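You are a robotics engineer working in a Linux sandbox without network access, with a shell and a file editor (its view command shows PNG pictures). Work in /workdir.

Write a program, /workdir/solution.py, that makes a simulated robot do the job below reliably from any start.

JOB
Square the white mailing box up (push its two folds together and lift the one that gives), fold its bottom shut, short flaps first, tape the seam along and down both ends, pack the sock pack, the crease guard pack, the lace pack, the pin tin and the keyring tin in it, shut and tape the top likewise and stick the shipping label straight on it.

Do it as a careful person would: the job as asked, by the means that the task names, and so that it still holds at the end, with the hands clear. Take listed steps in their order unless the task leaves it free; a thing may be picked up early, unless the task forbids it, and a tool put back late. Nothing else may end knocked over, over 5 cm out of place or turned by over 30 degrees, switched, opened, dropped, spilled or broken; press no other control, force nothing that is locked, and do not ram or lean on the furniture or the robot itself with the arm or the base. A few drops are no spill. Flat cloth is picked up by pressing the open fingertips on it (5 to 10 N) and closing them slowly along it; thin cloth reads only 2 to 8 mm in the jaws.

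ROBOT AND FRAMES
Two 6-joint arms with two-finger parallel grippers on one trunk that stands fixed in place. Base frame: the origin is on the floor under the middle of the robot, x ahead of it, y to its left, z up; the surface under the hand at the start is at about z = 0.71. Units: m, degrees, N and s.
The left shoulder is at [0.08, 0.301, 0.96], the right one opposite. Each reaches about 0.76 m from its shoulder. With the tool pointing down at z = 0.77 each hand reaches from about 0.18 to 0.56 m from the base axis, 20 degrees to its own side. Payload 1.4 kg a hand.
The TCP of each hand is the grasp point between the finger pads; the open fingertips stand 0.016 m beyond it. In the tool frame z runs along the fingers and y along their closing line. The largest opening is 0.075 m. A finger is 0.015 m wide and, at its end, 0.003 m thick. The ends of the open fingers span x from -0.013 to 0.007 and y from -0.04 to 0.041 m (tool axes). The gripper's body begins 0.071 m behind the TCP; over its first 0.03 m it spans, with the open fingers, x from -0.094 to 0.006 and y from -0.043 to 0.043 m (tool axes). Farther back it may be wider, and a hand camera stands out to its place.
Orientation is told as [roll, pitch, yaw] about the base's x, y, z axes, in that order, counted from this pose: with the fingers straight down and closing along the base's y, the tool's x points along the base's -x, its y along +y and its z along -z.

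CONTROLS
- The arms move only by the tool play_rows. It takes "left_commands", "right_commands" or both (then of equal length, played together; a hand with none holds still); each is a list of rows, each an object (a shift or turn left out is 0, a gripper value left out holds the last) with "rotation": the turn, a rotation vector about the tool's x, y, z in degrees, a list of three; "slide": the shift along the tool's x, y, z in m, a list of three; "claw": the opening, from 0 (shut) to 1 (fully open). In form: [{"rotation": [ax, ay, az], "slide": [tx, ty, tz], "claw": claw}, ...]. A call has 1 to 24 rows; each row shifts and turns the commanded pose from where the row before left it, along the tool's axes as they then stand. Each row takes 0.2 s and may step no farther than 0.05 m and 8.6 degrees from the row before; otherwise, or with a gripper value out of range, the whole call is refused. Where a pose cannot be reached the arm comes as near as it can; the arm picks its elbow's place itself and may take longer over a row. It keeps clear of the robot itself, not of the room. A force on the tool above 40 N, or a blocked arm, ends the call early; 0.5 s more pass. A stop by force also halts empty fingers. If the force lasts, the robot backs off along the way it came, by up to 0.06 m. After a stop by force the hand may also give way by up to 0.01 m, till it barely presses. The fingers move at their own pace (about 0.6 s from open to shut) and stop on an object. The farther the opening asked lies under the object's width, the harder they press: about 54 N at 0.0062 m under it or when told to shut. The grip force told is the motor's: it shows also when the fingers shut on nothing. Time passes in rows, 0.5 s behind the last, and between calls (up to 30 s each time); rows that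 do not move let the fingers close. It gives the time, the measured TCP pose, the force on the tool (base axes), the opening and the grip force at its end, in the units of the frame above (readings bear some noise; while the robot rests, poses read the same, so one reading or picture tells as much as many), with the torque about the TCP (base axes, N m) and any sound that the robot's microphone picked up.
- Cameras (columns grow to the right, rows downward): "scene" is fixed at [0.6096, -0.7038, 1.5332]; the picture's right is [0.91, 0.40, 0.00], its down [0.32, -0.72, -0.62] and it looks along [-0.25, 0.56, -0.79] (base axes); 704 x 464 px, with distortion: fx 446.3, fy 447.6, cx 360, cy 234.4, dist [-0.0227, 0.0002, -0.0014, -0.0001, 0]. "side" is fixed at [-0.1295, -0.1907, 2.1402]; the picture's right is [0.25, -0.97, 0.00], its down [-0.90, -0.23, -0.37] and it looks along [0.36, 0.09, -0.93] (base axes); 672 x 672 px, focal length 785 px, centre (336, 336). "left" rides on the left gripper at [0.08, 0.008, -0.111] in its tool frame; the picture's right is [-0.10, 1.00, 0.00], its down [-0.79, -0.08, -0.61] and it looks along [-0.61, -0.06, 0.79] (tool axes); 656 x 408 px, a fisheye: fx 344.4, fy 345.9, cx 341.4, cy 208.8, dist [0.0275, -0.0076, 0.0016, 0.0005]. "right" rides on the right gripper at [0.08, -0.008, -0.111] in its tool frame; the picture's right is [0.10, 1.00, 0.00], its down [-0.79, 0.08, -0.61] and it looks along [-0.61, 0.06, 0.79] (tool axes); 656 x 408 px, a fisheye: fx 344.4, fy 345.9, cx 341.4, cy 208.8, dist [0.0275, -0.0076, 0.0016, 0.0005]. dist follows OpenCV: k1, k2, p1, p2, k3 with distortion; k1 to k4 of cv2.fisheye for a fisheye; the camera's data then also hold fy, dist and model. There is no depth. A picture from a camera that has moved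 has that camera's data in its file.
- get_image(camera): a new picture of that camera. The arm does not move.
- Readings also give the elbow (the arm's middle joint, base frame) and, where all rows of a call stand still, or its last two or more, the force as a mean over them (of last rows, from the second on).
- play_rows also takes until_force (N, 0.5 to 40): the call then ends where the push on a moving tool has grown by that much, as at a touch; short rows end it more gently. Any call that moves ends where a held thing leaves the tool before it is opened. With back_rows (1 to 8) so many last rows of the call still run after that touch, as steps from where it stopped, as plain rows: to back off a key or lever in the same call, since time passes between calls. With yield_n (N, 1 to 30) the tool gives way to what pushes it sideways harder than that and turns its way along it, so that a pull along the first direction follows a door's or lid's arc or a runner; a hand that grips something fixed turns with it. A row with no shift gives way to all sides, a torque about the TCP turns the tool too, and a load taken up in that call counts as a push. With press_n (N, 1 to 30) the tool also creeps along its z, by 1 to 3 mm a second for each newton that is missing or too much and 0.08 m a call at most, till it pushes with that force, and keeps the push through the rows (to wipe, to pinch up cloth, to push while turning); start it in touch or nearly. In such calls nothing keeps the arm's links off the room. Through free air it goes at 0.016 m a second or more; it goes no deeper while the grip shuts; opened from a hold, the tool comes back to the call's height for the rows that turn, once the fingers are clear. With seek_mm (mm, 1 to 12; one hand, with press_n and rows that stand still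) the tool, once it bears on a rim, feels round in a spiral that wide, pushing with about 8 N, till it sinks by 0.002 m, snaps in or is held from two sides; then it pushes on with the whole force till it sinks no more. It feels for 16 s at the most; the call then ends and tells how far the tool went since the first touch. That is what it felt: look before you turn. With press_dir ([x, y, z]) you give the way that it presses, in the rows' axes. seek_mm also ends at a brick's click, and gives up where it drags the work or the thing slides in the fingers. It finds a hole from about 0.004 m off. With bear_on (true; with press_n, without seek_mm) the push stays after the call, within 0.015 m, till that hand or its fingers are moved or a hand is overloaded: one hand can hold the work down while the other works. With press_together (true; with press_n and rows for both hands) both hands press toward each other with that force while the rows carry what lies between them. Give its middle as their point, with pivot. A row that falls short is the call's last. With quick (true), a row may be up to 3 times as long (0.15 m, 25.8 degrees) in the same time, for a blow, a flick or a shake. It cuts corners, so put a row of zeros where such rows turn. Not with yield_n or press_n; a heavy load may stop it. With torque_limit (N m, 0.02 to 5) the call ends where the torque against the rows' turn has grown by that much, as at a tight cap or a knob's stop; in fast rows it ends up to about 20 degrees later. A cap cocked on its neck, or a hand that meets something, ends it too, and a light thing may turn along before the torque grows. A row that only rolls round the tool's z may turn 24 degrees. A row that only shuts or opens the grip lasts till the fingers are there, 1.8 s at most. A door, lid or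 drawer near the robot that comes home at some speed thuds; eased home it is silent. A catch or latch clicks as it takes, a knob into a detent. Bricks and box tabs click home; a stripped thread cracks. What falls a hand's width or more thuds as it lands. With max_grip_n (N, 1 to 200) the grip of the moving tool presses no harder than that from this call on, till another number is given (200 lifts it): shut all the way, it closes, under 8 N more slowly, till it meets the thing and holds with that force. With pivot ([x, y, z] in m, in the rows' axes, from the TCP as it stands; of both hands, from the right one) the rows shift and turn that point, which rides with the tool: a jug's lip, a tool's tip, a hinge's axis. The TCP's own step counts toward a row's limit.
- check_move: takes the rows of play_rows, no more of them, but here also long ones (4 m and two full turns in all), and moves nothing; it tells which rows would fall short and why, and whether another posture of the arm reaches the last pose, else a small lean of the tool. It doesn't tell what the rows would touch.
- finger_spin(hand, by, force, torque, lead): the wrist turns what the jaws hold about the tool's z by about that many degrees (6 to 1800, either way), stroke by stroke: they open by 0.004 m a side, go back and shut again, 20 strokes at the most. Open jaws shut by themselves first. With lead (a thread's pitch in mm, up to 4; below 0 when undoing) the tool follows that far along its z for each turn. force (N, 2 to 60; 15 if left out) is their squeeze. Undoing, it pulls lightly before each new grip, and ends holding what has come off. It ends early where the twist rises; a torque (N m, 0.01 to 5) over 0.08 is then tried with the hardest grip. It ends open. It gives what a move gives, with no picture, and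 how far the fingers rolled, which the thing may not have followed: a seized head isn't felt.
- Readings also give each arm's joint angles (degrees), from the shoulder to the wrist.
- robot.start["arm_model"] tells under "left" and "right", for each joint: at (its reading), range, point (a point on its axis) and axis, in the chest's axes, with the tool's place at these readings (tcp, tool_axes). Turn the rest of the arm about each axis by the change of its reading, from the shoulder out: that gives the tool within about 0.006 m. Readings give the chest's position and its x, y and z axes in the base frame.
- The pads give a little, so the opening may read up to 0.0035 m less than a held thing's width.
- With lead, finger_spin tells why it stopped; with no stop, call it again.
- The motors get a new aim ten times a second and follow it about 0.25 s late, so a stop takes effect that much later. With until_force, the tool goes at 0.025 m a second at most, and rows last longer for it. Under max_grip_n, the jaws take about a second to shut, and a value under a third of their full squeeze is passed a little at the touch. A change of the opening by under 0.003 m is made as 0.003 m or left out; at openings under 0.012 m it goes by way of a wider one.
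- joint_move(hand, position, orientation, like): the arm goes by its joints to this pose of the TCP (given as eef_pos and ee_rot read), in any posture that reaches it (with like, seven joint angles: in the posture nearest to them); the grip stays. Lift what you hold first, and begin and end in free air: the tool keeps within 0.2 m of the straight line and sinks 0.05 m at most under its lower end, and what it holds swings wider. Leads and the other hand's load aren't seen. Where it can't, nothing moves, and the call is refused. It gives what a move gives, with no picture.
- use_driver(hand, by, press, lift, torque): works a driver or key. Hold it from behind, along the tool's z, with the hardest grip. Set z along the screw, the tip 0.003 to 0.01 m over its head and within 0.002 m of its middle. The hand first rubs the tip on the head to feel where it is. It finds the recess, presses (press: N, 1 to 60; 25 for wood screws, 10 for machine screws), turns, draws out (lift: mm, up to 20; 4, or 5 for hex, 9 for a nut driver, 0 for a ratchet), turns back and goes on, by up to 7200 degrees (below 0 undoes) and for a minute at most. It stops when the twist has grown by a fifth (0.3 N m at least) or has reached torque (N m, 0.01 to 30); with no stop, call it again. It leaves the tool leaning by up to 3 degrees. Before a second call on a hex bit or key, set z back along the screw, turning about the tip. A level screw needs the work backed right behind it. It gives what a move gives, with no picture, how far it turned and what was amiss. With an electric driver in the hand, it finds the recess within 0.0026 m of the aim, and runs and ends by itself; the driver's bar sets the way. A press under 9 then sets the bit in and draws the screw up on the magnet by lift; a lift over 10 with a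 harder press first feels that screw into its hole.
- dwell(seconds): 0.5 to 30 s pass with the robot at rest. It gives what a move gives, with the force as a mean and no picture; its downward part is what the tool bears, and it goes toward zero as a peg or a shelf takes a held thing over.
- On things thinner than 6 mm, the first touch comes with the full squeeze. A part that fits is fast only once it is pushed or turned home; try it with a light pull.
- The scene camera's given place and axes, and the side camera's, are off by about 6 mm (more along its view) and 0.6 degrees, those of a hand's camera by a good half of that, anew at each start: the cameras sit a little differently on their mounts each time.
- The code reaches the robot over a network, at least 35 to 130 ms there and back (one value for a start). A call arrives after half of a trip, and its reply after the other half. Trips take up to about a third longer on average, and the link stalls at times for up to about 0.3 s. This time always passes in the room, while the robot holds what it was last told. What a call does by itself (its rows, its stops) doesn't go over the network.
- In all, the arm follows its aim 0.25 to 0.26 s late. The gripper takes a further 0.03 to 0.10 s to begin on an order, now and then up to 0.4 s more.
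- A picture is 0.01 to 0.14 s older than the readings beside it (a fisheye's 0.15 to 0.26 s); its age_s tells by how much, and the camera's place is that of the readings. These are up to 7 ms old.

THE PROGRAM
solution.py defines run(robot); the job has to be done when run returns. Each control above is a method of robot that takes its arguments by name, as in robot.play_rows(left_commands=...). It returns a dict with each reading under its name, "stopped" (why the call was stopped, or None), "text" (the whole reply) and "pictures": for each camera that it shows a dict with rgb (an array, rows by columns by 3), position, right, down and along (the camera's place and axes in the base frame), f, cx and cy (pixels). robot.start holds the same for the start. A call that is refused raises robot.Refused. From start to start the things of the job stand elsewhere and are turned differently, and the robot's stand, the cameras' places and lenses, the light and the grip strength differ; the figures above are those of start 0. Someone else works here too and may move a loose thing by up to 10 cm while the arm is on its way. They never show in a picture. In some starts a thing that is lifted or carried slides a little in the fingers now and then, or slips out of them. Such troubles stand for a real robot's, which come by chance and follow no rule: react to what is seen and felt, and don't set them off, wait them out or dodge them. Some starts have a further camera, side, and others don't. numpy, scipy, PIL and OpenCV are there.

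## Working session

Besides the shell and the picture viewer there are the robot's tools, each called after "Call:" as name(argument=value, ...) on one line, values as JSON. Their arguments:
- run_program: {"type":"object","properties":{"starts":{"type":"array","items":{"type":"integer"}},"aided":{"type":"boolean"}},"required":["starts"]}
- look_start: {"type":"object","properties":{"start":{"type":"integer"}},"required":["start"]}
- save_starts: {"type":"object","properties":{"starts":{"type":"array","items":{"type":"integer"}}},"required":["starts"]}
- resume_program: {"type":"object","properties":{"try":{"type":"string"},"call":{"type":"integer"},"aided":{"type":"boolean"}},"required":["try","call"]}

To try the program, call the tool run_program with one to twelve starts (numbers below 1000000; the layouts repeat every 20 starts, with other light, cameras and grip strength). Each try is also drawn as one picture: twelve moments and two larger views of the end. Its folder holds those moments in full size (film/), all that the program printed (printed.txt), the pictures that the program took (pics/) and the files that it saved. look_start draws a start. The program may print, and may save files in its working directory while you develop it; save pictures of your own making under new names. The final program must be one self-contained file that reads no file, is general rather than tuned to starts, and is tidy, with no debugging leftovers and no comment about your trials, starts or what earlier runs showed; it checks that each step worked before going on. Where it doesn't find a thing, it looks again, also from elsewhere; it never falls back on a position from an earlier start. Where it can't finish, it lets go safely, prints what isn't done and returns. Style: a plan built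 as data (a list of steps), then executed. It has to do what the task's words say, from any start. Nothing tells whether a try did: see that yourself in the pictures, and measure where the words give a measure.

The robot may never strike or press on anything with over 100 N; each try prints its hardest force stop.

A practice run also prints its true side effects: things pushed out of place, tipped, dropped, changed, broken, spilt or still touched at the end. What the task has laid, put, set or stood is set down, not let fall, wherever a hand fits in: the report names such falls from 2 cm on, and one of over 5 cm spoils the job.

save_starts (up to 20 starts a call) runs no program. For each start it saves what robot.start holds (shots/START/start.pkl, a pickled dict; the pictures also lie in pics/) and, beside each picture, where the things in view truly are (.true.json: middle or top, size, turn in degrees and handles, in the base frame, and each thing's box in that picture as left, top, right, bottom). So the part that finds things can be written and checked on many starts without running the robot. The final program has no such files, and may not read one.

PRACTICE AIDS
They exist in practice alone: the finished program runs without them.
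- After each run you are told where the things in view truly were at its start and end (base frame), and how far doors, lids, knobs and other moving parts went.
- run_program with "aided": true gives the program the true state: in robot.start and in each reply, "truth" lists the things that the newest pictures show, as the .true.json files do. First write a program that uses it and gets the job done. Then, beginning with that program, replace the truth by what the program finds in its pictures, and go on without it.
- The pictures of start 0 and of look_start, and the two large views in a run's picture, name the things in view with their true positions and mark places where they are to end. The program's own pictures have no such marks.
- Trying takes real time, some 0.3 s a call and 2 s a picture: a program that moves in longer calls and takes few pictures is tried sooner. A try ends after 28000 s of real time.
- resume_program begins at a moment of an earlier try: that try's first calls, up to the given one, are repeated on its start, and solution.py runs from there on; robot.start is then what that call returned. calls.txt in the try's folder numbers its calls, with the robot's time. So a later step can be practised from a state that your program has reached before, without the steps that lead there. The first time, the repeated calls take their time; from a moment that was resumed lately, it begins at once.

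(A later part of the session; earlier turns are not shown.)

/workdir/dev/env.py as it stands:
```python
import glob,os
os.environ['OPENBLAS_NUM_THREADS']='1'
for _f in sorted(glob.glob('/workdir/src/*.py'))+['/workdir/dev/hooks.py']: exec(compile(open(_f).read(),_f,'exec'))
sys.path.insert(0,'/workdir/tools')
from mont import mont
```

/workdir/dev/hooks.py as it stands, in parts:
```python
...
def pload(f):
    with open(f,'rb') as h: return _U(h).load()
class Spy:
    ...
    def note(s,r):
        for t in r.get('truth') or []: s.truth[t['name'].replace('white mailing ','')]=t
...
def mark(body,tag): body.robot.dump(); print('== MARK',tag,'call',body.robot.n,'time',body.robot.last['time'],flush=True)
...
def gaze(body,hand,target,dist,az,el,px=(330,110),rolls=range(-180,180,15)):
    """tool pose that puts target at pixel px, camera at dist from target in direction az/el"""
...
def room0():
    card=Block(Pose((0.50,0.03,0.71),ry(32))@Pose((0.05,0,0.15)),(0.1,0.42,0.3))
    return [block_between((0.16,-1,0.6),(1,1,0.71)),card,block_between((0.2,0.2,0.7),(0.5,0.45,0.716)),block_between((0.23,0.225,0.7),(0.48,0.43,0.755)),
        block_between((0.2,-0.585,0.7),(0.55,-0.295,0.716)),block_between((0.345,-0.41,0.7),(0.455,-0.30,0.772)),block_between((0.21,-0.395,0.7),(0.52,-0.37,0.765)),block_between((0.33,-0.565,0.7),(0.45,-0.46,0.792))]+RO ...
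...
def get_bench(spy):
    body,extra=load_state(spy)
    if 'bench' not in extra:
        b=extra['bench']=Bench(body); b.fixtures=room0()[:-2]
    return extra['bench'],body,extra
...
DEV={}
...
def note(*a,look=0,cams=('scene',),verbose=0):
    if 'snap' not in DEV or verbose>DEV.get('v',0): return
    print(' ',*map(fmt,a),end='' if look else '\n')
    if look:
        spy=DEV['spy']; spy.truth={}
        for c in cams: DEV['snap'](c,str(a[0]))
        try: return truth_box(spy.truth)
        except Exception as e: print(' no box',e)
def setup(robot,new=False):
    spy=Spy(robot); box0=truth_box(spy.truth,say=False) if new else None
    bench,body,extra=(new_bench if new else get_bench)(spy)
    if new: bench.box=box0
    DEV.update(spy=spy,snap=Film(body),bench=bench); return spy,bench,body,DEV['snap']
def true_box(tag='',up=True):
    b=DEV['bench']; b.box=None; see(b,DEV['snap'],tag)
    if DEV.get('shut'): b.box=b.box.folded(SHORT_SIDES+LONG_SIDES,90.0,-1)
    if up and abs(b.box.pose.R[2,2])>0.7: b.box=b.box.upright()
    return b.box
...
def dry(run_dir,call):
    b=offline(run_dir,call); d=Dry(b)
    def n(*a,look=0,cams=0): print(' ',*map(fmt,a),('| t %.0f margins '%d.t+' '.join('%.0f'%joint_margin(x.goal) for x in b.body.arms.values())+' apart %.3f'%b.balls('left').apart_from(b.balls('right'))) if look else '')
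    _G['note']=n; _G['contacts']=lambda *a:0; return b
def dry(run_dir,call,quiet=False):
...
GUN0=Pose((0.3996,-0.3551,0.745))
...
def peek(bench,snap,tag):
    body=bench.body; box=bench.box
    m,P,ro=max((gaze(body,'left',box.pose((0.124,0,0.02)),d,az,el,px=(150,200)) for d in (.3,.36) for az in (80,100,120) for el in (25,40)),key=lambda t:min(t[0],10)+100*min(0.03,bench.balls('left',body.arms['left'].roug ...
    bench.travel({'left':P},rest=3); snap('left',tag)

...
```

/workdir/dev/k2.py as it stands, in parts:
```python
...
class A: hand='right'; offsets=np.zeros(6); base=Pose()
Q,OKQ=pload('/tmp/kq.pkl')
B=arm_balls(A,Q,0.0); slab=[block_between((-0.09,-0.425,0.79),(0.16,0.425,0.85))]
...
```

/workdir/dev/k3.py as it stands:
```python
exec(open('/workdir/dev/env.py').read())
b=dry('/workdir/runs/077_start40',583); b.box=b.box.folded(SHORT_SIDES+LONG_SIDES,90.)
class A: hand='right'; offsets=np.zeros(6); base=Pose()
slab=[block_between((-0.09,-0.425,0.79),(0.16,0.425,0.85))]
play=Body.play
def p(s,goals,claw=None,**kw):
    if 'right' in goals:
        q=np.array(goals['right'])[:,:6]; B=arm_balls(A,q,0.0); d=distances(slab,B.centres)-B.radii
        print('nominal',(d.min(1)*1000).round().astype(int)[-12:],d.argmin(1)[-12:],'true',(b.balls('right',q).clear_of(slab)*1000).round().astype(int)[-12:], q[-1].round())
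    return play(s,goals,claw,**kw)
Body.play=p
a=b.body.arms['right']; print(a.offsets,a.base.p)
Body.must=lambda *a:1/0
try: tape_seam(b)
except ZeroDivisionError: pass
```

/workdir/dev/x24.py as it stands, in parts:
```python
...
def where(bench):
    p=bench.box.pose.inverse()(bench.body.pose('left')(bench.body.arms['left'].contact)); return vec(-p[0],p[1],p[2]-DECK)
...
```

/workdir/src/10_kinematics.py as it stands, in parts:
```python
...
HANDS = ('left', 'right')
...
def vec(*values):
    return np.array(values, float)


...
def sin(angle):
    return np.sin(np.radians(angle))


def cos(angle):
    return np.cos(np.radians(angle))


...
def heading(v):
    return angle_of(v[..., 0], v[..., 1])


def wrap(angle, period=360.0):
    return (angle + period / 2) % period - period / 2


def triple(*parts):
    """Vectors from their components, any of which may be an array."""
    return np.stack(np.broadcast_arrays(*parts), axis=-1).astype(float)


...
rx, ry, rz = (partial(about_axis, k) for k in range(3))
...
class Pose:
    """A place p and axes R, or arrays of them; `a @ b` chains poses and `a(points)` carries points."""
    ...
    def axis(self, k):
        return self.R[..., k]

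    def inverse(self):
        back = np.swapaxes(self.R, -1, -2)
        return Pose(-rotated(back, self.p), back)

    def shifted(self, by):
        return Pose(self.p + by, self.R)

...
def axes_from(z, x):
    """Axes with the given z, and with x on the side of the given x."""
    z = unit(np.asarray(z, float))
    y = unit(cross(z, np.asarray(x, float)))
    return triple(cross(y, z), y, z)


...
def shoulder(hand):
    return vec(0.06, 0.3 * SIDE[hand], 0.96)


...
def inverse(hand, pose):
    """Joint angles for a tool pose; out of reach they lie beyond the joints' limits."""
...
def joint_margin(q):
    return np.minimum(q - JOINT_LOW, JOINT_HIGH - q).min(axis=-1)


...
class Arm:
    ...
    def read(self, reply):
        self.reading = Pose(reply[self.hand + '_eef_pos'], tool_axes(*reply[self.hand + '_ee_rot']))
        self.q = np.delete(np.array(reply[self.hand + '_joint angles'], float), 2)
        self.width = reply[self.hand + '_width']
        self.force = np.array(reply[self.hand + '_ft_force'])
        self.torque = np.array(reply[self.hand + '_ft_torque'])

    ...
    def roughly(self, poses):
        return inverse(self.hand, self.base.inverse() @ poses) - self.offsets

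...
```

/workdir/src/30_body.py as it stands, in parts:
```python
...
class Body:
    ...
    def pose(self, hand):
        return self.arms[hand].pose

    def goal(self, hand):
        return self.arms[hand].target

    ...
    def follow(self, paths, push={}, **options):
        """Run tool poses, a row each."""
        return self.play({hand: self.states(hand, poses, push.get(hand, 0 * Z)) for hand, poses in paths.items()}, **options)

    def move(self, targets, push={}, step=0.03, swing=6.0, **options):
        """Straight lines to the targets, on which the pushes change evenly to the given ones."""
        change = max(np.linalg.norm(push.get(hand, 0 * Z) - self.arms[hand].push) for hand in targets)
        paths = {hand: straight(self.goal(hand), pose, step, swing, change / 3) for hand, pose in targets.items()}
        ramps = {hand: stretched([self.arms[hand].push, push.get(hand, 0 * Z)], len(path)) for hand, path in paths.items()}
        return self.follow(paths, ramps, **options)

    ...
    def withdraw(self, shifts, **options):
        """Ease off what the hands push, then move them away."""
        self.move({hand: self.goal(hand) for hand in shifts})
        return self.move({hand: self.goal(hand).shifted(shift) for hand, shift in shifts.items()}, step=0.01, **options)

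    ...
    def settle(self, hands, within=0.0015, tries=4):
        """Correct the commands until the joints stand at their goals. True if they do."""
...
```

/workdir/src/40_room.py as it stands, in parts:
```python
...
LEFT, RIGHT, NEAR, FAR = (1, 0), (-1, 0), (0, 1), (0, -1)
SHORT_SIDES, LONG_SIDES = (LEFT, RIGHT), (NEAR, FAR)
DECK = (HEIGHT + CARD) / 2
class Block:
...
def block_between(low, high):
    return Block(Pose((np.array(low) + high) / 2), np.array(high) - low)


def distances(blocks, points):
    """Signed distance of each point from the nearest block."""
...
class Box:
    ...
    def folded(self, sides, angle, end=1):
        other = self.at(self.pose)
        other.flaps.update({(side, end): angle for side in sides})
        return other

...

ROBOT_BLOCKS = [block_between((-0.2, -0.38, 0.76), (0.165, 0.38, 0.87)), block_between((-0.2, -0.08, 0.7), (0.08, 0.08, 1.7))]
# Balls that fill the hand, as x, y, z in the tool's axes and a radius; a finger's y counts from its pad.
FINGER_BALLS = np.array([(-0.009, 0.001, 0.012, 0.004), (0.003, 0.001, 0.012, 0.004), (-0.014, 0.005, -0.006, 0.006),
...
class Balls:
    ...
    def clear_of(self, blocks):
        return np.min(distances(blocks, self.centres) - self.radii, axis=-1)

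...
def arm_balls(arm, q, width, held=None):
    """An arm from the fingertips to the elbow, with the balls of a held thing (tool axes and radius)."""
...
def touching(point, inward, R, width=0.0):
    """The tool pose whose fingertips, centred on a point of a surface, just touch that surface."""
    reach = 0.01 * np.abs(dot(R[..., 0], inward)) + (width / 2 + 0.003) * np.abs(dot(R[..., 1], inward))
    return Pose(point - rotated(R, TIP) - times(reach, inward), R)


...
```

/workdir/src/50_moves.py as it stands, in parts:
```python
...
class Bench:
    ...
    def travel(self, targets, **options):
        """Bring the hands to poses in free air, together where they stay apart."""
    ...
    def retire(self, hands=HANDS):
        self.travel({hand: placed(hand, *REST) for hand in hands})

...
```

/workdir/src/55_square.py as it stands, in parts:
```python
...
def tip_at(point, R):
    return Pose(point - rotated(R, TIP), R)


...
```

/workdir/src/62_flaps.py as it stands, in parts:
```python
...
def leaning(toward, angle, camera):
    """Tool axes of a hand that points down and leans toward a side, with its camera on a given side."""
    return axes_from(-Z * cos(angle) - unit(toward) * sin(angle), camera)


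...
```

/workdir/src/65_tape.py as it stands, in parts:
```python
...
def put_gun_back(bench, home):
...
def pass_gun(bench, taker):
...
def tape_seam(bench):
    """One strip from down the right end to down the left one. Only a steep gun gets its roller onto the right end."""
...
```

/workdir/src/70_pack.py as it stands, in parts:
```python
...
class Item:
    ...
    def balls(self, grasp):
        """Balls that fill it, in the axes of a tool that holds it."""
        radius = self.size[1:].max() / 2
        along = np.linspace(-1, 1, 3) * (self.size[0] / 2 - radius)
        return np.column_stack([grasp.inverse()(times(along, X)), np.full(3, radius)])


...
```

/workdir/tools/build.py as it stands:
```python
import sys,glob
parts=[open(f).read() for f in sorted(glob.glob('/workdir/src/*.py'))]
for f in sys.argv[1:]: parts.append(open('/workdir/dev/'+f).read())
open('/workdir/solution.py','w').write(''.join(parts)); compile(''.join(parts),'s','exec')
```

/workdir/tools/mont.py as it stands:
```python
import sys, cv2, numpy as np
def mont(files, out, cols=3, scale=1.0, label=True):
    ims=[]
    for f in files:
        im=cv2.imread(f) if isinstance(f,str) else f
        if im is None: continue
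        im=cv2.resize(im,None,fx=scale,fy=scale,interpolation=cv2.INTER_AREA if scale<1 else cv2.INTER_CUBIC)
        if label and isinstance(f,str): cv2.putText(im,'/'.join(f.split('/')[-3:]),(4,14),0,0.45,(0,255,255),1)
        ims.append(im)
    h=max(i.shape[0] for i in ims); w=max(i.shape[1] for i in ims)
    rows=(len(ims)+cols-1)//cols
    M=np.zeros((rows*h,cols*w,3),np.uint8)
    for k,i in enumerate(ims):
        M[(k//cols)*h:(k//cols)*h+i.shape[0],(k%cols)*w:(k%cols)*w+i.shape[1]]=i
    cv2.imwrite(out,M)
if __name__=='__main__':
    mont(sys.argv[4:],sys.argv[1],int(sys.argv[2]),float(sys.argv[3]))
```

```bash
cd /workdir && cat > dev/k4.py <<'E'
exec(open('/workdir/dev/env.py').read())
class A: hand='right'; offsets=np.zeros(6); base=Pose()
Q,OKQ=pload('/tmp/kq.pkl')
B=arm_balls(A,Q,0.0); O=arm_balls(A,OKQ,0.0)
def rep(blocks,tag):
    m=B.clear_of(blocks)*1000; o=O.clear_of(blocks)*1000
    print(tag,'boundary',np.percentile(m,[0,10,50,90,97,100]).round(),'ok',np.percentile(o,[0,1,5]).round())
slab=block_between((-0.09,-0.425,0.79),(0.16,0.425,0.85))
rep([slab],'slab')
for r in (0.06,0.07):
  for top in (1.0,1.03,1.06):
    sh=[Block(Pose((0.06,-0.3,(top+0.85)/2),rz(a)),(2*r,2*r*0.58,top-0.85)) for a in (0,60,120)]
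    rep([slab]+sh,'cyl %s %s'%(r,top))
    rep([slab,block_between((0.06-r,-0.3-r,0.85),(0.06+r,-0.3+r,top))],'box %s %s'%(r,top))
bl=[slab,block_between((-0.01,-0.37,0.85),(0.13,-0.23,1.03))]
m=B.clear_of(bl)
for i in np.where(m>0.01)[0]:
    d=distances(bl,B.centres[i])-B.radii; k=d.argmin(); print(int(m[i]*1000),Q[i].round(),k,(B.centres[i,k]*1000).round())
E
python3 dev/k4.py; cat >> dev/k3.py <<'E'
E
sed -i 's/^slab=.*/slab=[block_between((-0.09,-0.425,0.79),(0.16,0.425,0.85)),block_between((-0.01,-0.37,0.85),(0.13,-0.23,1.03))]/; s/\[-12:\]/[::2]/g' dev/k3.py; python3 dev/k3.py | sed -n 4p
```

```text
slab boundary [-13.  -3.   5.  42.  64.  97.] ok [-13.  -2.   5.]
cyl 0.06 1.0 boundary [-19.  -9.   2.   8.  11.  15.] ok [-26. -12.   0.]
box 0.06 1.0 boundary [-25. -15.   1.   8.  11.  15.] ok [-26. -16.  -4.]
cyl 0.06 1.03 boundary [-32. -11.   2.   8.  11.  15.] ok [-32. -18.  -5.]
box 0.06 1.03 boundary [-36. -18.   1.   8.  11.  15.] ok [-33. -23.  -9.]
cyl 0.06 1.06 boundary [-47. -16.   1.   8.  11.  15.] ok [-45. -36. -11.]
box 0.06 1.06 boundary [-49. -23.   1.   8.  11.  15.] ok [-46. -36. -16.]
cyl 0.07 1.0 boundary [-29. -17.   1.   8.  10.  15.] ok [-36. -20.  -6.]
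box 0.07 1.0 boundary [-35. -23.   1.   8.  10.  15.] ok [-36. -25. -13.]
cyl 0.07 1.03 boundary [-38. -20.   1.   8.  10.  15.] ok [-38. -25. -11.]
box 0.07 1.03 boundary [-43. -28.   1.   8.  10.  15.] ok [-42. -29. -17.]
cyl 0.07 1.06 boundary [-51. -25.   1.   8.  10.  15.] ok [-51. -40. -19.]
box 0.07 1.06 boundary [-53. -31.   0.   8.  10.  15.] ok [-53. -43. -25.]
11 [-10.  26. 139.  59. 136. -33.] 9 [ 170. -420.  869.]
12 [-63.  37. 120.  81.  69. -16.] 8 [ 159. -412.  872.]
11 [ 63.  22. 120.  63.  92. -67.] 9 [ 175. -116.  865.]
14 [-44.  33. 131.  79.  56.  43.] 12 [ 179. -368.  872.]
10 [-44.  46. 147. -18.  33.  28.] 28 [ 193. -320.  826.]
10 [ 66.  40. 121.  14. 139.  58.] 26 [191.   4. 881.]
nominal [116 131 137 129 125  98  66  33  -1 -32 -62 -42  -8  19  50  45] [28 28 36 36 36 28 28 28 23 23 17 23 23 23  9  9] true [114 129 138 129 125  96  65  28 -11 -48 -75 -56 -18  13  32  24] [ 64.  -4. 142.  23. 104. -40.]
```

```bash
cd /workdir && python3 - <<'E'
import re
p='src/40_room.py'; s=open(p).read()
a=s.index('ROBOT_BLOCKS ='); b=s.index('# Balls that fill')
s=s[:a]+'''ROBOT_BLOCKS = [block_between((-0.2, -0.433, 0.782), (0.168, 0.433, 0.858)), block_between((-0.2, -0.08, 0.7), (0.08, 0.08, 1.7)),
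                *(Block(Pose(shoulder(hand) - 0.03 * Z), (0.13, 0.13, 0.15)) for hand in HANDS)]
'''+s[b:]
open(p,'w').write(s)
p='dev/hooks.py'; s=open(p).read()
s=s.replace("room0()[:-2]","room0()[:8]")
open(p,'w').write(s)
E
cat > src/75_label.py <<'E'


# ---------------------------------------------------------------- the label

LABEL_LENGTH, LABEL_WIDTH, LABEL_BITE = 0.114, 0.076, 0.013


def label_grip(label, slope, side):
    """The hand on the end of the label that hangs over the feeder. The label's x points away from that end."""
    return label @ tip_at((LABEL_BITE - LABEL_LENGTH / 2) * X, axes_from(vec(cos(slope), 0, -sin(slope)), side * Y))


def take_label(bench, label, slope, side):
    body = bench.body
    grip = label_grip(label, slope, side)
    bench.travel({'right': grip @ Pose(-0.035 * Z)}, claw=0.034)
    body.settle(['right'])
    body.move({'right': grip}, step=0.008)
    body.settle(['right'])
    note('at label', look=1, cams=('right', 'scene')) #DEV
    body.grip(['right'], 0)
    note('pinched', body.arms['right'].width, look=1, cams=('right', 'scene')) #DEV
    for k in range(3):
        body.move({'right': grip.shifted(0.035 * (k + 1) * Z)}, step=0.008, rest=2)
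        note('lifted', body.arms['right'].force, body.heard, look=1, cams=('right', 'scene')) #DEV
E
cat > dev/t1.py <<'E'
exec(open('/workdir/dev/env.py').read())
b=dry('/workdir/runs/076_start40',522); b.box=b.box.folded(SHORT_SIDES+LONG_SIDES,90.)
arm=b.body.arms['right']
for lab in ((.37,-.512),(.311,-.412),(.311,-.643),(.537,-.412),(.537,-.643)):
  for side in (1,-1):
    o=[]
    for slope in (20,30,40,50,60):
        P=label_grip(Pose((*lab,.791)),slope,side); q=arm.roughly(P.shifted(np.array([0*Z,-0.035*P.axis(2),0.1*Z])))
        o.append('%3.0f/%3.0f'%(joint_margin(q).min(),1000*b.balls('right',q,.034).clear_of(ROBOT_BLOCKS).min()))
    print(lab,side,*o)
for x in (.315,.35,.41):
 for half in (1,-1):
  for side in (1,-1):
    o=[]
    for slope in (20,30,40,50,60):
        P=label_grip(Pose((x-half*.045,-.02,.816),rz(90)),slope,side); q=arm.roughly(P.shifted(np.array([0*Z,0.1*Z])))
        o.append('%3.0f/%3.0f'%(joint_margin(q).min(),1000*b.balls('right',q,.01).clear_of(ROBOT_BLOCKS).min()))
    print(x,half,side,*o)
E
python3 dev/t1.py
```

```text
(0.37, -0.512) 1  20/-17  29/ -0  32/ 27  37/ 55  44/ 81
(0.37, -0.512) -1 -19/-18 -23/  9 -23/ 19 -21/ 35 -18/ 57
(0.311, -0.412) 1   4/-43   4/-32   6/-22  11/-12  16/  5
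(0.311, -0.412) -1 -68/-91 -48/-82 -23/-73 -14/-54  -7/-21
(0.311, -0.643) 1  16/104  26/104  37/105  42/109  36/116
(0.311, -0.643) -1 -63/115 -58/117 -53/117 -49/117 -44/119
(0.537, -0.412) 1   8/ 28  28/ 71  35/ 88  44/114  50/136
(0.537, -0.412) -1  -4/ 18  16/ 63  15/ 79  14/105  14/132
(0.537, -0.643) 1  32/135  39/134  47/134  48/133  30/132
(0.537, -0.643) -1  -0/106  -7/126 -11/133 -13/136 -14/135
0.315 1 1  19/ -4  29/  6  32/ 21  36/ 35  42/ 48
0.315 1 -1 -17/  9 -23/  9 -24/  9 -23/ 14 -21/ 20
0.315 -1 1  18/ 86  27/ 88  37/ 93  45/ 99  37/105
0.315 -1 -1 -29/ 86 -34/ 88 -35/ 93 -34/100 -33/103
0.35 1 1  19/ 31  28/ 35  38/ 44  45/ 54  42/ 64
0.35 1 -1 -22/ 44 -28/ 43 -29/ 44 -28/ 46 -26/ 51
0.35 -1 1  17/121  27/123  37/126  40/131  33/136
0.35 -1 -1 -32/112 -37/114 -38/118 -38/123 -36/129
0.41 1 1  18/ 91  27/ 93  37/ 98  44/104  36/110
0.41 1 -1 -30/ 90 -35/ 92 -36/ 97 -35/105 -33/108
0.41 -1 1  17/152  27/151  37/150  31/148  23/145
0.41 -1 -1 -37/141 -41/142 -42/144 -42/146 -40/148
```

```bash
cd /workdir && cat > dev/x32.py <<'E'
def run(robot):
    spy,bench,body,snap=setup(robot); DEV['shut']=1; bench.box=bench.box.folded(SHORT_SIDES+LONG_SIDES,90.)
    tape_seam(bench); bench.retire(['right']); note('taped',look=1,cams=C)
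    peek(bench,DEV['snap'],'wall'); mark(body,'taped')
    pass_gun(bench,'right'); put_gun_back(bench,GUN0); bench.retire(); true_box('done'); mark(body,'done')
    t=spy.truth.get('shipping label'); print(t)
    take_label(bench,Pose((.37,-.512,.791)),40,1); mark(body,'lifted')
    m,P,ro=gaze(body,'right',(.37,-.512,.791),.2,180,60)
E
python3 tools/build.py hooks.py x32.py
```

```text
(no output)
```

Call:
resume_program(try="077_start40", call=583, aided=true)

```text
start 40: the program crashed; ended at 1111 s after 18 calls; force stops 0; side effects: tape gun is still touched; picture: runs/080_start40/film.png
truly, at the start (base frame, m): white mailing box middle [0.335, 0.035, 0.712], turned -90.0 degrees; sock pack middle [0.445, 0.37, 0.735], turned -90.0 degrees; white mailing box inside top [0.29, 0.035, 0.798], turned -90.0 degrees; crease guard pack middle [0.35, 0.375, 0.733], turned -90.0 degrees; lace pack middle [0.26, 0.38, 0.729], turned -90.0 degrees; pin tin middle [0.405, 0.25, 0.729], turned -90.0 degrees; keyring tin middle [0.29, 0.255, 0.727], turned -90.0 degrees; shipping label middle [0.37, -0.512, 0.791], turned -90.0 degrees; white mailing box front bottom flap middle [0.241, 0.035, 0.712], turned to 0.0 degrees (shut 90.0, open 0.0); white mailing box left bottom flap middle [0.245, 0.07, 0.719], turned to 0.0 degrees (shut 90.0, open 0.0); white mailing box left wall middle [0.335, 0.07, 0.719], turned to 2.0 degrees (shut 90.0, open 0.0); white mailing box back bottom flap middle [0.241, -0.135, 0.722], turned to 0.0 degrees (shut 90.0, open 0.0); white mailing box back wall middle [0.335, -0.135, 0.722], turned to 178.0 degrees (shut 90.0, open 0.0); white mailing box right bottom flap middle [0.245, -0.17, 0.715], turned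 to -0.0 degrees (shut 90.0, open 0.0); white mailing box right wall middle [0.335, -0.17, 0.715], turned to 2.0 degrees (shut 90.0, open 0.0); white mailing box front top flap middle [0.429, 0.035, 0.712], turned to 0.0 degrees (shut 90.0, open 0.0)
truly, at the end (base frame, m): white mailing box middle [0.391, 0.044, 0.762], turned -90.0 degrees; pin tin middle [0.345, 0.033, 0.762], turned -154.0 degrees; keyring tin middle [0.357, 0.093, 0.763], turned 86.0 degrees; shipping label middle [0.37, -0.512, 0.791], turned -90.0 degrees; red tape gun middle [0.305, -0.122, 0.912], turned -105.0 degrees; white mailing box right wall middle [0.304, -0.077, 0.762], turned to 89.8 degrees (shut 90.0, open 0.0); white mailing box right top flap middle [0.304, -0.034, 0.809], turned to 90.4 degrees (shut 90.0, open 0.0); white mailing box back top flap middle [0.261, 0.045, 0.813], turned to 90.3 degrees (shut 90.0, open 0.0); white mailing box back wall middle [0.218, 0.045, 0.762], turned to 90.2 degrees (shut 90.0, open 0.0); white mailing box front top flap middle [0.348, 0.044, 0.813], turned to 90.2 degrees (shut 90.0, open 0.0); white mailing box left top flap middle [0.305, 0.123, 0.809], turned to 90.0 degrees (shut 90.0, open 0.0); white mailing box left wall middle [0.305, 0.166, 0.762], turned to 89.8 degrees (shut 90.0, open 0.0); tan work board middle [0.365, -0.44, 0.713], turned -90.0 degrees; mailing box leaflet middle [0.603, 0.03, 0.843], turned -90.0 degrees; label feeder middle [0.396, -0.512, 0.753], turned -90.0 degrees
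truly, parts that move: white mailing box front bottom flap turns from 90 (shut) to 0 (open) degrees: 0 at the start, 0 to 90 on the way, 90 at the end; white mailing box left bottom flap turns from 90 (shut) to 0 (open) degrees: 0 at the start, 0 to 0 on the way, 0 at the end; white mailing box left wall turns from 90 (shut) to 0 (open) degrees: 2 at the start, 2 to 89.8 on the way, 89.8 at the end; white mailing box back bottom flap turns from 90 (shut) to 0 (open) degrees: 0 at the start, 0 to 0 on the way, 0 at the end; white mailing box back wall turns from 90 (shut) to 0 (open) degrees: 178 at the start, 90.2 to 178 on the way, 90.2 at the end; white mailing box right bottom flap turns from 90 (shut) to 0 (open) degrees: -0 at the start, -0 to -0 on the way, -0 at the end; white mailing box right wall turns from 90 (shut) to 0 (open) degrees: 2 at the start, 2 to 89.8 on the way, 89.8 at the end; white mailing box front top flap turns from 90 (shut) to 0 (open) degrees: 0 at the start, 0 to 90.3 on the way, 90.2 at the end
== RESUMED 604
  posture right [ -6.   8. -11.] 0.3474
  !! 614 1102.2 play_rows {'right hand out of reach, approached as far as the arm can': "row 1 (row 1: the arm would meet the robot's body; short by 0.005 m and 1.0 degrees)"} None
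  !! 618 1107.2 play_rows {'right hand out of reach, approached as far as the arm can': "row 4 (row 4: the arm would meet the robot's body; short by 0.005 m and 1.0 degrees)"} None
Traceback (most recent call last):
  File "solution.py", line 1837, in run
    tape_seam(bench); bench.retire(['right']); note('taped',look=1,cams=C)
    ~~~~~~~~~^^^^^^^
  File "solution.py", line 1458, in tape_seam
    stuck = roll_along(bench, onto, until='rip')
  File "solution.py", line 1414, in roll_along
    body.must(body.follow({'left': path, 'right': [hold] * len(path)}, {'left': pushes, 'right': bearing - pushes * (1, 1, 0)}, rest=1))
    ~~~~~~~~~^^^^^^^^^^^^^^^^^^^^^^^^^^^^^^^^^^^^^^^^^^^^^^^^^^^^^^^^^^^^^^^^^^^^^^^^^^^^^^^^^^^^^^^^^^^^^^^^^^^^^^^^^^^^^^^^^^^^^^^^^^^
  File "solution.py", line 594, in must
    raise Failed(f'a move was cut short ({self.interrupted})')
<run_path>.Failed: a move was cut short (right hand out of reach, approached as far as the arm can: row 4 (row 4: the arm would meet the robot's body; short by 0.005 m and 1.0 degrees))
```

```bash
cd /workdir && ls runs/080_start40/film; python3 - <<'E'
import cv2,glob,sys
sys.path.insert(0,'tools')
from mont import mont
fs=sorted(glob.glob('runs/080_start40/film/*'))
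ims=[cv2.imread(f) for f in fs]; print([i.shape for i in ims][:2])
mont(ims[-4:],'view/a.png',2,0.7)
E
```

```text
00_944s.png
01_944s.png
02_995s.png
03_995s.png
04_995s.png
05_1049s.png
06_1049s.png
07_1104s.png
08_1104s.png
09_1104s.png
10_1111s.png
11_1111s.png
[(400, 640, 3), (400, 640, 3)]
```

View /workdir/view/a.png

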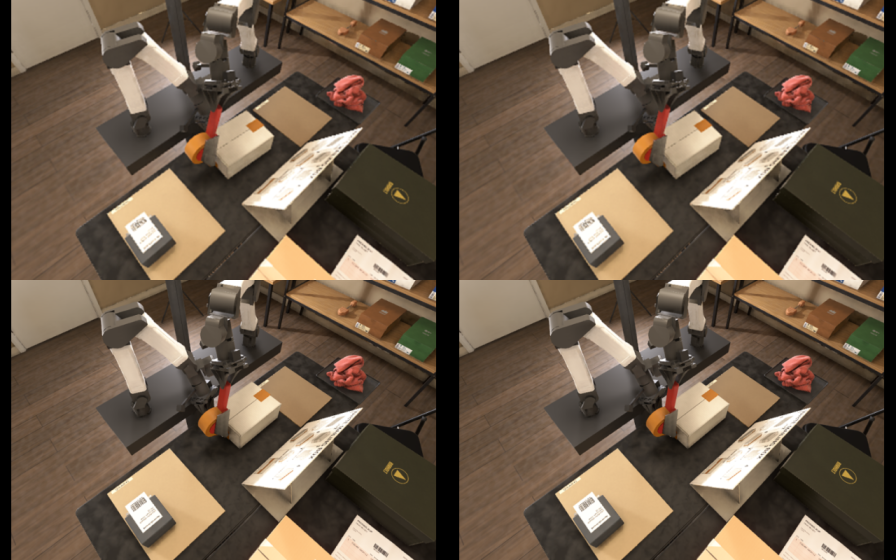

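```bash
cd /workdir
cat > dev/x32.py <<'E'
def run(robot):
    spy,bench,body,snap=setup(robot); DEV['shut']=1; bench.box=bench.box.folded(SHORT_SIDES+LONG_SIDES,90.)
    bench.retire(['right'])
    pass_gun(bench,'right'); put_gun_back(bench,GUN0); bench.retire(); mark(body,'done')
    take_label(bench,Pose((.37,-.512,.791)),40,1); mark(body,'lifted')
    print(spy.truth.get('shipping label'))
E
python3 tools/build.py hooks.py x32.py
```

```text
(no output)
```

Call:
resume_program(try="077_start40", call=583, aided=true)

```text
start 40: the program ran to its end; ended at 1166 s after 56 calls; force stops 0; side effects: prize label is still touched; picture: runs/081_start40/film.png
truly, at the start (base frame, m): white mailing box middle [0.335, 0.035, 0.712], turned -90.0 degrees; sock pack middle [0.445, 0.37, 0.735], turned -90.0 degrees; white mailing box inside top [0.29, 0.035, 0.798], turned -90.0 degrees; crease guard pack middle [0.35, 0.375, 0.733], turned -90.0 degrees; lace pack middle [0.26, 0.38, 0.729], turned -90.0 degrees; pin tin middle [0.405, 0.25, 0.729], turned -90.0 degrees; keyring tin middle [0.29, 0.255, 0.727], turned -90.0 degrees; shipping label middle [0.37, -0.512, 0.791], turned -90.0 degrees; white mailing box front bottom flap middle [0.241, 0.035, 0.712], turned to 0.0 degrees (shut 90.0, open 0.0); white mailing box left bottom flap middle [0.245, 0.07, 0.719], turned to 0.0 degrees (shut 90.0, open 0.0); white mailing box left wall middle [0.335, 0.07, 0.719], turned to 2.0 degrees (shut 90.0, open 0.0); white mailing box back bottom flap middle [0.241, -0.135, 0.722], turned to 0.0 degrees (shut 90.0, open 0.0); white mailing box back wall middle [0.335, -0.135, 0.722], turned to 178.0 degrees (shut 90.0, open 0.0);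 white mailing box right bottom flap middle [0.245, -0.17, 0.715], turned to -0.0 degrees (shut 90.0, open 0.0); white mailing box right wall middle [0.335, -0.17, 0.715], turned to 2.0 degrees (shut 90.0, open 0.0); white mailing box front top flap middle [0.429, 0.035, 0.712], turned to 0.0 degrees (shut 90.0, open 0.0)
truly, at the end (base frame, m): white mailing box middle [0.402, -0.026, 0.762], turned -95.0 degrees; shipping label middle [0.356, -0.507, 0.867], turned -90.0 degrees; label feeder middle [0.397, -0.512, 0.753], turned -90.0 degrees; tan work board middle [0.365, -0.44, 0.713], turned -90.0 degrees; red tape gun middle [0.381, -0.368, 0.745], turned -1.0 degrees; prize board middle [0.35, 0.325, 0.713], turned -90.0 degrees; red t-shirt middle [0.474, 0.629, 0.75], its own corners (two of the hem, then the upper outer ends) [[0.555, 0.584, 0.716], [0.387, 0.559, 0.726], [0.41, 0.616, 0.715], [0.51, 0.629, 0.715]], the middle of its top edge [0.387, 0.689, 0.72], 19% lying open; white mailing box right wall middle [0.305, -0.14, 0.762], turned to 89.8 degrees (shut 90.0, open 0.0); white mailing box right top flap middle [0.308, -0.097, 0.809], turned to 90.4 degrees (shut 90.0, open 0.0); white mailing box left top flap middle [0.322, 0.06, 0.809], turned to 90.0 degrees (shut 90.0, open 0.0)
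truly, parts that move: white mailing box front bottom flap turns from 90 (shut) to 0 (open) degrees: 0 at the start, 0 to 0 on the way, 0 at the end; white mailing box left bottom flap turns from 90 (shut) to 0 (open) degrees: 0 at the start, 0 to 0 on the way, 0 at the end; white mailing box left wall turns from 90 (shut) to 0 (open) degrees: 2 at the start, 2 to 89.8 on the way, 89.8 at the end; white mailing box back bottom flap turns from 90 (shut) to 0 (open) degrees: 0 at the start, 0 to 90 on the way, 90 at the end; white mailing box back wall turns from 90 (shut) to 0 (open) degrees: 178 at the start, 90.2 to 178 on the way, 90.2 at the end; white mailing box right bottom flap turns from 90 (shut) to 0 (open) degrees: -0 at the start, -0 to -0 on the way, -0 at the end; white mailing box right wall turns from 90 (shut) to 0 (open) degrees: 2 at the start, 2 to 89.8 on the way, 89.8 at the end; white mailing box front top flap turns from 90 (shut) to 0 (open) degrees: 0 at the start, 0 to 90.3 on the way, 90.3 at the end
== RESUMED 604
  meet [  0.538   0.065   1.25  -69.909  28.428 119.812] 1.048
  offered no box Cannot align zero length primary vectors
  handle right 0.0219
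== MARK done call 634 time 1137.8
  at label   box [ 0.315 -0.019  0.762] u [ 0.09  1.   -0.  ] w [-0.  0.  1.] yaw 85.1 corner 90.2 fit mm 0.4/4 B:0,0,0,0 T:90,90,0,0
  pinched 0.0002   box [ 0.315 -0.019  0.762] u [ 0.09  1.   -0.  ] w [-0.  0.  1.] yaw 85.1 corner 90.2 fit mm 0.4/4 B:0,0,0,0 T:90,90,0,0
  lifted [ 0.6 -0.1 -2.5] None   box [ 0.315 -0.019  0.762] u [ 0.09  1.   -0.  ] w [-0.  0.  1.] yaw 85.1 corner 90.2 fit mm 0.4/4 B:0,0,0,0 T:90,90,0,0
  lifted [ 1.  -0.1 -2.6] None   box [ 0.315 -0.019  0.762] u [ 0.09  1.   -0.  ] w [-0.  0.  1.] yaw 85.1 corner 90.2 fit mm 0.4/4 B:0,0,0,0 T:90,90,0,0
  lifted [-0.1 -0.3 -2.2] None   box [ 0.315 -0.019  0.762] u [ 0.09  1.   -0.  ] w [-0.  0.  1.] yaw 85.1 corner 90.2 fit mm 0.4/4 B:0,0,0,0 T:90,90,0,0
== MARK lifted call 660 time 1165.2
{'name': 'shipping label', 'centre': [0.356, -0.507, 0.867], 'size': [0.076, 0.114, 0.0], 'yaw': -90.0, 'tilt': 50, 'foot_top_z': [0.825, 0.909]}
```

```bash
cd /workdir && G=0.7 tools/v 3 0.65 3 5 7 9 11 12; tools/m 081
```

```text
13
081_start40 done=613 lifted=637
```

View /workdir/view/a.png

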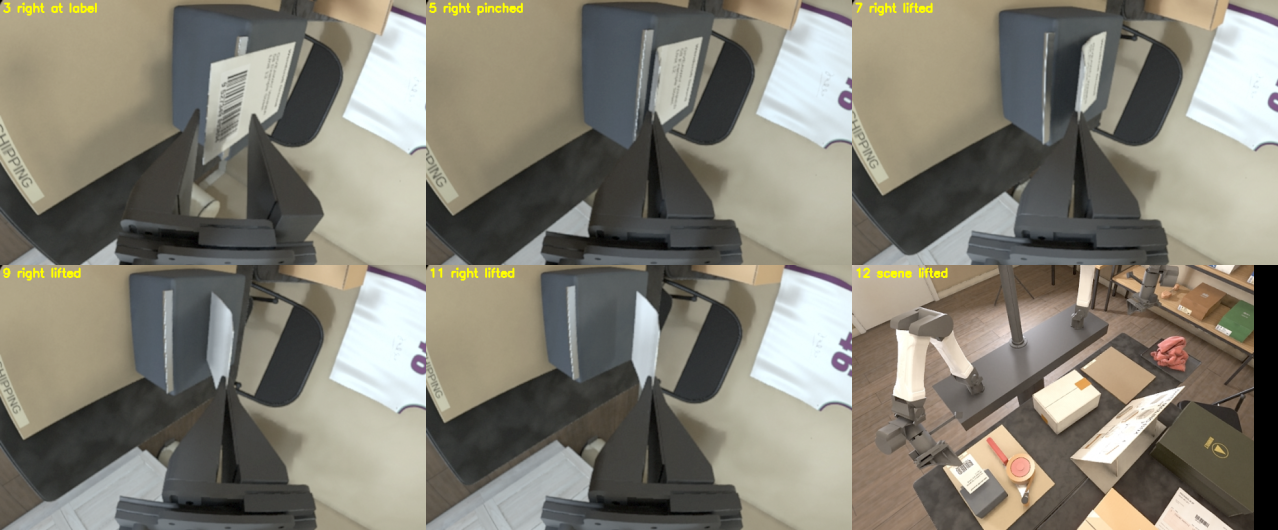

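```bash
cd /workdir
cat > src/75_label.py <<'E'


# ---------------------------------------------------------------- the label

LABEL_LENGTH, LABEL_WIDTH, LABEL_BITE, LABEL_DROOP = 0.114, 0.076, 0.013, 6.0
LABEL_PLACE = Pose((0, -0.045, DECK))


def label_axes(slope):
    return axes_from(vec(cos(slope), 0, -sin(slope)), Y)


def label_grip(label, slope):
    """The hand on the end of the label that hangs over the feeder. The label's x points away from that end."""
    return label @ tip_at((LABEL_BITE - LABEL_LENGTH / 2) * X, label_axes(slope))


def take_label(bench, label, slope):
    body = bench.body
    grip = label_grip(label, slope)
    bench.travel({'right': grip @ Pose(-0.035 * Z)}, claw=0.034)
    body.settle(['right'])
    body.move({'right': grip}, step=0.008)
    body.settle(['right'])
    body.grip(['right'], 0)
    body.move({'right': grip.shifted(0.11 * Z)}, step=0.008, rest=2)


def label_hanging(place, angle, slope):
    """The hand that holds the label at this angle to the box, with the free end in its place."""
    free = LABEL_LENGTH - LABEL_BITE - 0.001
    return place @ tip_at(triple(LABEL_LENGTH / 2 - free * cos(angle), 0, free * sin(angle)), label_axes(slope))


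def dab(body, spot, force=7):
    body.move({'left': spot.shifted(0.012 * Z)}, step=0.02)
    body.move({'left': spot}, step=0.006)
    body.move({'left': spot}, {'left': -force * Z}, rest=1)


def lay_label(bench):
    body, place = bench.body, bench.box.pose @ LABEL_PLACE
    along = place.axis(0)
    spots = [touching(place(x * X), -Z, leaning(along, 12, along), 0.044) for x in (0.042, 0.014, -0.014, -0.045)]
    first = label_hanging(place, 32 + LABEL_DROOP, 32)
    bench.travel({'right': first.shifted(0.05 * Z), 'left': spots[0].shifted(0.06 * Z + 0.03 * along)}, claw={'left': 0.044, 'right': 0})
    body.move({'right': first.shifted(0.012 * Z)}, step=0.01)
    body.settle(['right'])
    note('hover', look=1, cams=('right', 'left', 'scene')) #DEV
    label_truth() #DEV
    body.move({'right': first}, step=0.003, rest=1)
    label_truth() #DEV
    body.follow({'right': label_hanging(place, np.linspace(32 + LABEL_DROOP, 7, 12), 32)}, rest=2)
    note('down', body.heard, look=1, cams=('right', 'left', 'scene')) #DEV
    label_truth() #DEV
    dab(body, spots[0])
    note('dab', body.heard) #DEV
    body.grip(['right'], 0.012)
    body.move({'right': body.goal('right').shifted(-0.04 * along + 0.005 * Z)}, step=0.005, rest=1)
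    note('off', body.heard, body.arms['right'].force, look=1, cams=('right', 'left', 'scene')) #DEV
    label_truth() #DEV
    body.move({'right': body.goal('right').shifted(-0.08 * along + 0.06 * Z)})
    for spot in spots[1:]:
        body.withdraw({'left': 0.012 * Z})
        dab(body, spot)
        label_truth() #DEV
    body.withdraw({'left': 0.06 * Z})
E
cat >> dev/hooks.py <<'E'

def label_truth():
    if 'snap' not in DEV: return
    spy=DEV['spy']; spy.truth.pop('shipping label',None); b=DEV['bench']
    for c in ('scene','left','side'):
        if 'shipping label' not in spy.truth and (c in HANDS or c in b.body.fixed): spy.get_image(camera=c)
    t=spy.truth.get('shipping label')
    if t: print('   label',((b.box.pose.inverse()(t['centre'])-DECK*Z)*1000).round(),'yaw',round(wrap(t['yaw']-heading(b.box.pose.axis(0)),180)),'tilt',t['tilt'],'z',(np.array(t['foot_top_z'])-b.box.pose(DECK*Z)[2]).round(3),b.body.heard)
E
cat > dev/x33.py <<'E'
def run(robot):
    spy,bench,body,snap=setup(robot); DEV['shut']=1
    lay_label(bench); note('laid',look=1,cams=('left','scene')); label_truth(); bench.retire(); note('end',look=1,cams=C); mark(body,'labelled')
E
cat > dev/t1.py <<'E'
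exec(open('/workdir/dev/env.py').read())
b=dry('/workdir/runs/081_start40',637); lay_label(b); note('end',look=1)
E
python3 dev/t1.py; python3 tools/build.py hooks.py x33.py
```

```text
  hover | t 6 jl 13 rooml 109 jr 33 roomr 104 apart 50
  down rip snap | t 11 jr 31 roomr 81 apart 65
  dab rip snap 
  off rip snap [-0. -0. -0.] | t 18 jl 34 rooml 99 apart 54 jr 29 roomr 80
  end | t 38 jr 27 roomr 85 apart 53 jl 21 rooml 77
```

Call:
resume_program(try="081_start40", call=637, aided=true)

```text
start 40: the program ran to its end; ended at 1218 s after 53 calls; force stops 0; side effects: none; picture: runs/082_start40/film.png
truly, at the start (base frame, m): white mailing box middle [0.335, 0.035, 0.712], turned -90.0 degrees; sock pack middle [0.445, 0.37, 0.735], turned -90.0 degrees; white mailing box inside top [0.29, 0.035, 0.798], turned -90.0 degrees; crease guard pack middle [0.35, 0.375, 0.733], turned -90.0 degrees; lace pack middle [0.26, 0.38, 0.729], turned -90.0 degrees; pin tin middle [0.405, 0.25, 0.729], turned -90.0 degrees; keyring tin middle [0.29, 0.255, 0.727], turned -90.0 degrees; shipping label middle [0.37, -0.512, 0.791], turned -90.0 degrees; white mailing box front bottom flap middle [0.241, 0.035, 0.712], turned to 0.0 degrees (shut 90.0, open 0.0); white mailing box left bottom flap middle [0.245, 0.07, 0.719], turned to 0.0 degrees (shut 90.0, open 0.0); white mailing box left wall middle [0.335, 0.07, 0.719], turned to 2.0 degrees (shut 90.0, open 0.0); white mailing box back bottom flap middle [0.241, -0.135, 0.722], turned to 0.0 degrees (shut 90.0, open 0.0); white mailing box back wall middle [0.335, -0.135, 0.722], turned to 178.0 degrees (shut 90.0, open 0.0); white mailing box right bottom flap middle [0.245, -0.17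, 0.715], turned to -0.0 degrees (shut 90.0, open 0.0); white mailing box right wall middle [0.335, -0.17, 0.715], turned to 2.0 degrees (shut 90.0, open 0.0); white mailing box front top flap middle [0.429, 0.035, 0.712], turned to 0.0 degrees (shut 90.0, open 0.0)
truly, at the end (base frame, m): white mailing box middle [0.402, -0.026, 0.762], turned -95.0 degrees; lace pack middle [0.287, -0.001, 0.768], turned -91.0 degrees; shipping label middle [0.358, -0.022, 0.815], turned -5.0 degrees; label feeder middle [0.397, -0.512, 0.753], turned -90.0 degrees; red tape gun middle [0.381, -0.368, 0.745], turned -1.0 degrees; tan work board middle [0.365, -0.44, 0.713], turned -90.0 degrees; prize board middle [0.35, 0.325, 0.713], turned -90.0 degrees; red t-shirt middle [0.474, 0.629, 0.75], its own corners (two of the hem, then the upper outer ends) [[0.555, 0.584, 0.716], [0.387, 0.559, 0.726], [0.41, 0.616, 0.715], [0.51, 0.629, 0.715]], the middle of its top edge [0.387, 0.689, 0.72], 19% lying open; white mailing box right wall middle [0.304, -0.14, 0.762], turned to 89.8 degrees (shut 90.0, open 0.0); white mailing box right top flap middle [0.308, -0.097, 0.809], turned to 90.4 degrees (shut 90.0, open 0.0); white mailing box left wall middle [0.326, 0.103, 0.762], turned to 89.8 degrees (shut 90.0, open 0.0); white mailing box left top flap middle [0.322, 0.06, 0.809], turned to 90.0 degrees (shut 90.0, open 0.0)
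truly, parts that move: white mailing box front bottom flap turns from 90 (shut) to 0 (open) degrees: 0 at the start, 0 to 0 on the way, 0 at the end; white mailing box left bottom flap turns from 90 (shut) to 0 (open) degrees: 0 at the start, 0 to 0 on the way, 0 at the end; white mailing box left wall turns from 90 (shut) to 0 (open) degrees: 2 at the start, 2 to 89.8 on the way, 89.8 at the end; white mailing box back bottom flap turns from 90 (shut) to 0 (open) degrees: 0 at the start, 0 to 90 on the way, 90 at the end; white mailing box back wall turns from 90 (shut) to 0 (open) degrees: 178 at the start, 90.2 to 178 on the way, 90.2 at the end; white mailing box right bottom flap turns from 90 (shut) to 0 (open) degrees: -0 at the start, -0 to -0 on the way, -0 at the end; white mailing box right wall turns from 90 (shut) to 0 (open) degrees: 2 at the start, 2 to 89.8 on the way, 89.8 at the end; white mailing box front top flap turns from 90 (shut) to 0 (open) degrees: 0 at the start, 0 to 90.3 on the way, 90.3 at the end
== RESUMED 660
  hover   box [ 0.315 -0.019  0.762] u [ 0.09  1.   -0.  ] w [-0.  0.  1.] yaw 85.0 corner 90.2 fit mm 0.5/9 B:0,0,0,90 T:90,90,90,90
   label [  7. -42.  42.] yaw -90 tilt 45 z [0.005 0.081] None
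   label [ 12. -44.  34.] yaw 89 tilt 40 z [-0.    0.07] None
  down None   box [ 0.315 -0.019  0.762] u [ 0.09  1.   -0.  ] w [-0.  0.  1.] yaw 85.0 corner 90.2 fit mm 0.5/8 B:0,0,0,0 T:90,90,90,90
   label [  3. -43.  10.] yaw -90 tilt 2 z [-0.     0.022] None
  dab None
  off None [-1.1  1.4 -2.5]   box [ 0.315 -0.019  0.762] u [ 0.09  1.   -0.  ] w [-0.  0.  1.] yaw 84.9 corner 90.2 fit mm 0.5/8 B:0,0,0,0 T:90,90,90,90
   label [  0. -43.   0.] yaw -90 tilt 0 z [-0.     0.002] None
   label [  0. -43.   0.] yaw -90 tilt 0 z [-0.     0.002] None
   label [  0. -43.   0.] yaw -90 tilt 0 z [-0.     0.002] None
   label [  0. -43.   0.] yaw -90 tilt 0 z [-0.     0.001] None
  laid   box [ 0.315 -0.019  0.762] u [ 0.09  1.   -0.  ] w [-0.  0.  1.] yaw 84.9 corner 90.2 fit mm 0.5/8 B:0,0,0,0 T:90,90,90,90
   label [  0. -43.   0.] yaw -90 tilt 0 z [-0.     0.001] None
  end   box [ 0.315 -0.019  0.762] u [ 0.09  1.   -0.  ] w [-0.  0.  1.] yaw 84.9 corner 90.2 fit mm 0.4/5 B:0,0,0,0 T:90,90,0,0
== MARK labelled call 713 time 1218.2
```

```bash
cd /workdir && G=0.8 tools/v 3 0.65 0 3 6 7 9 11; tools/m 082
```

```text
13
082_start40 labelled=688
```

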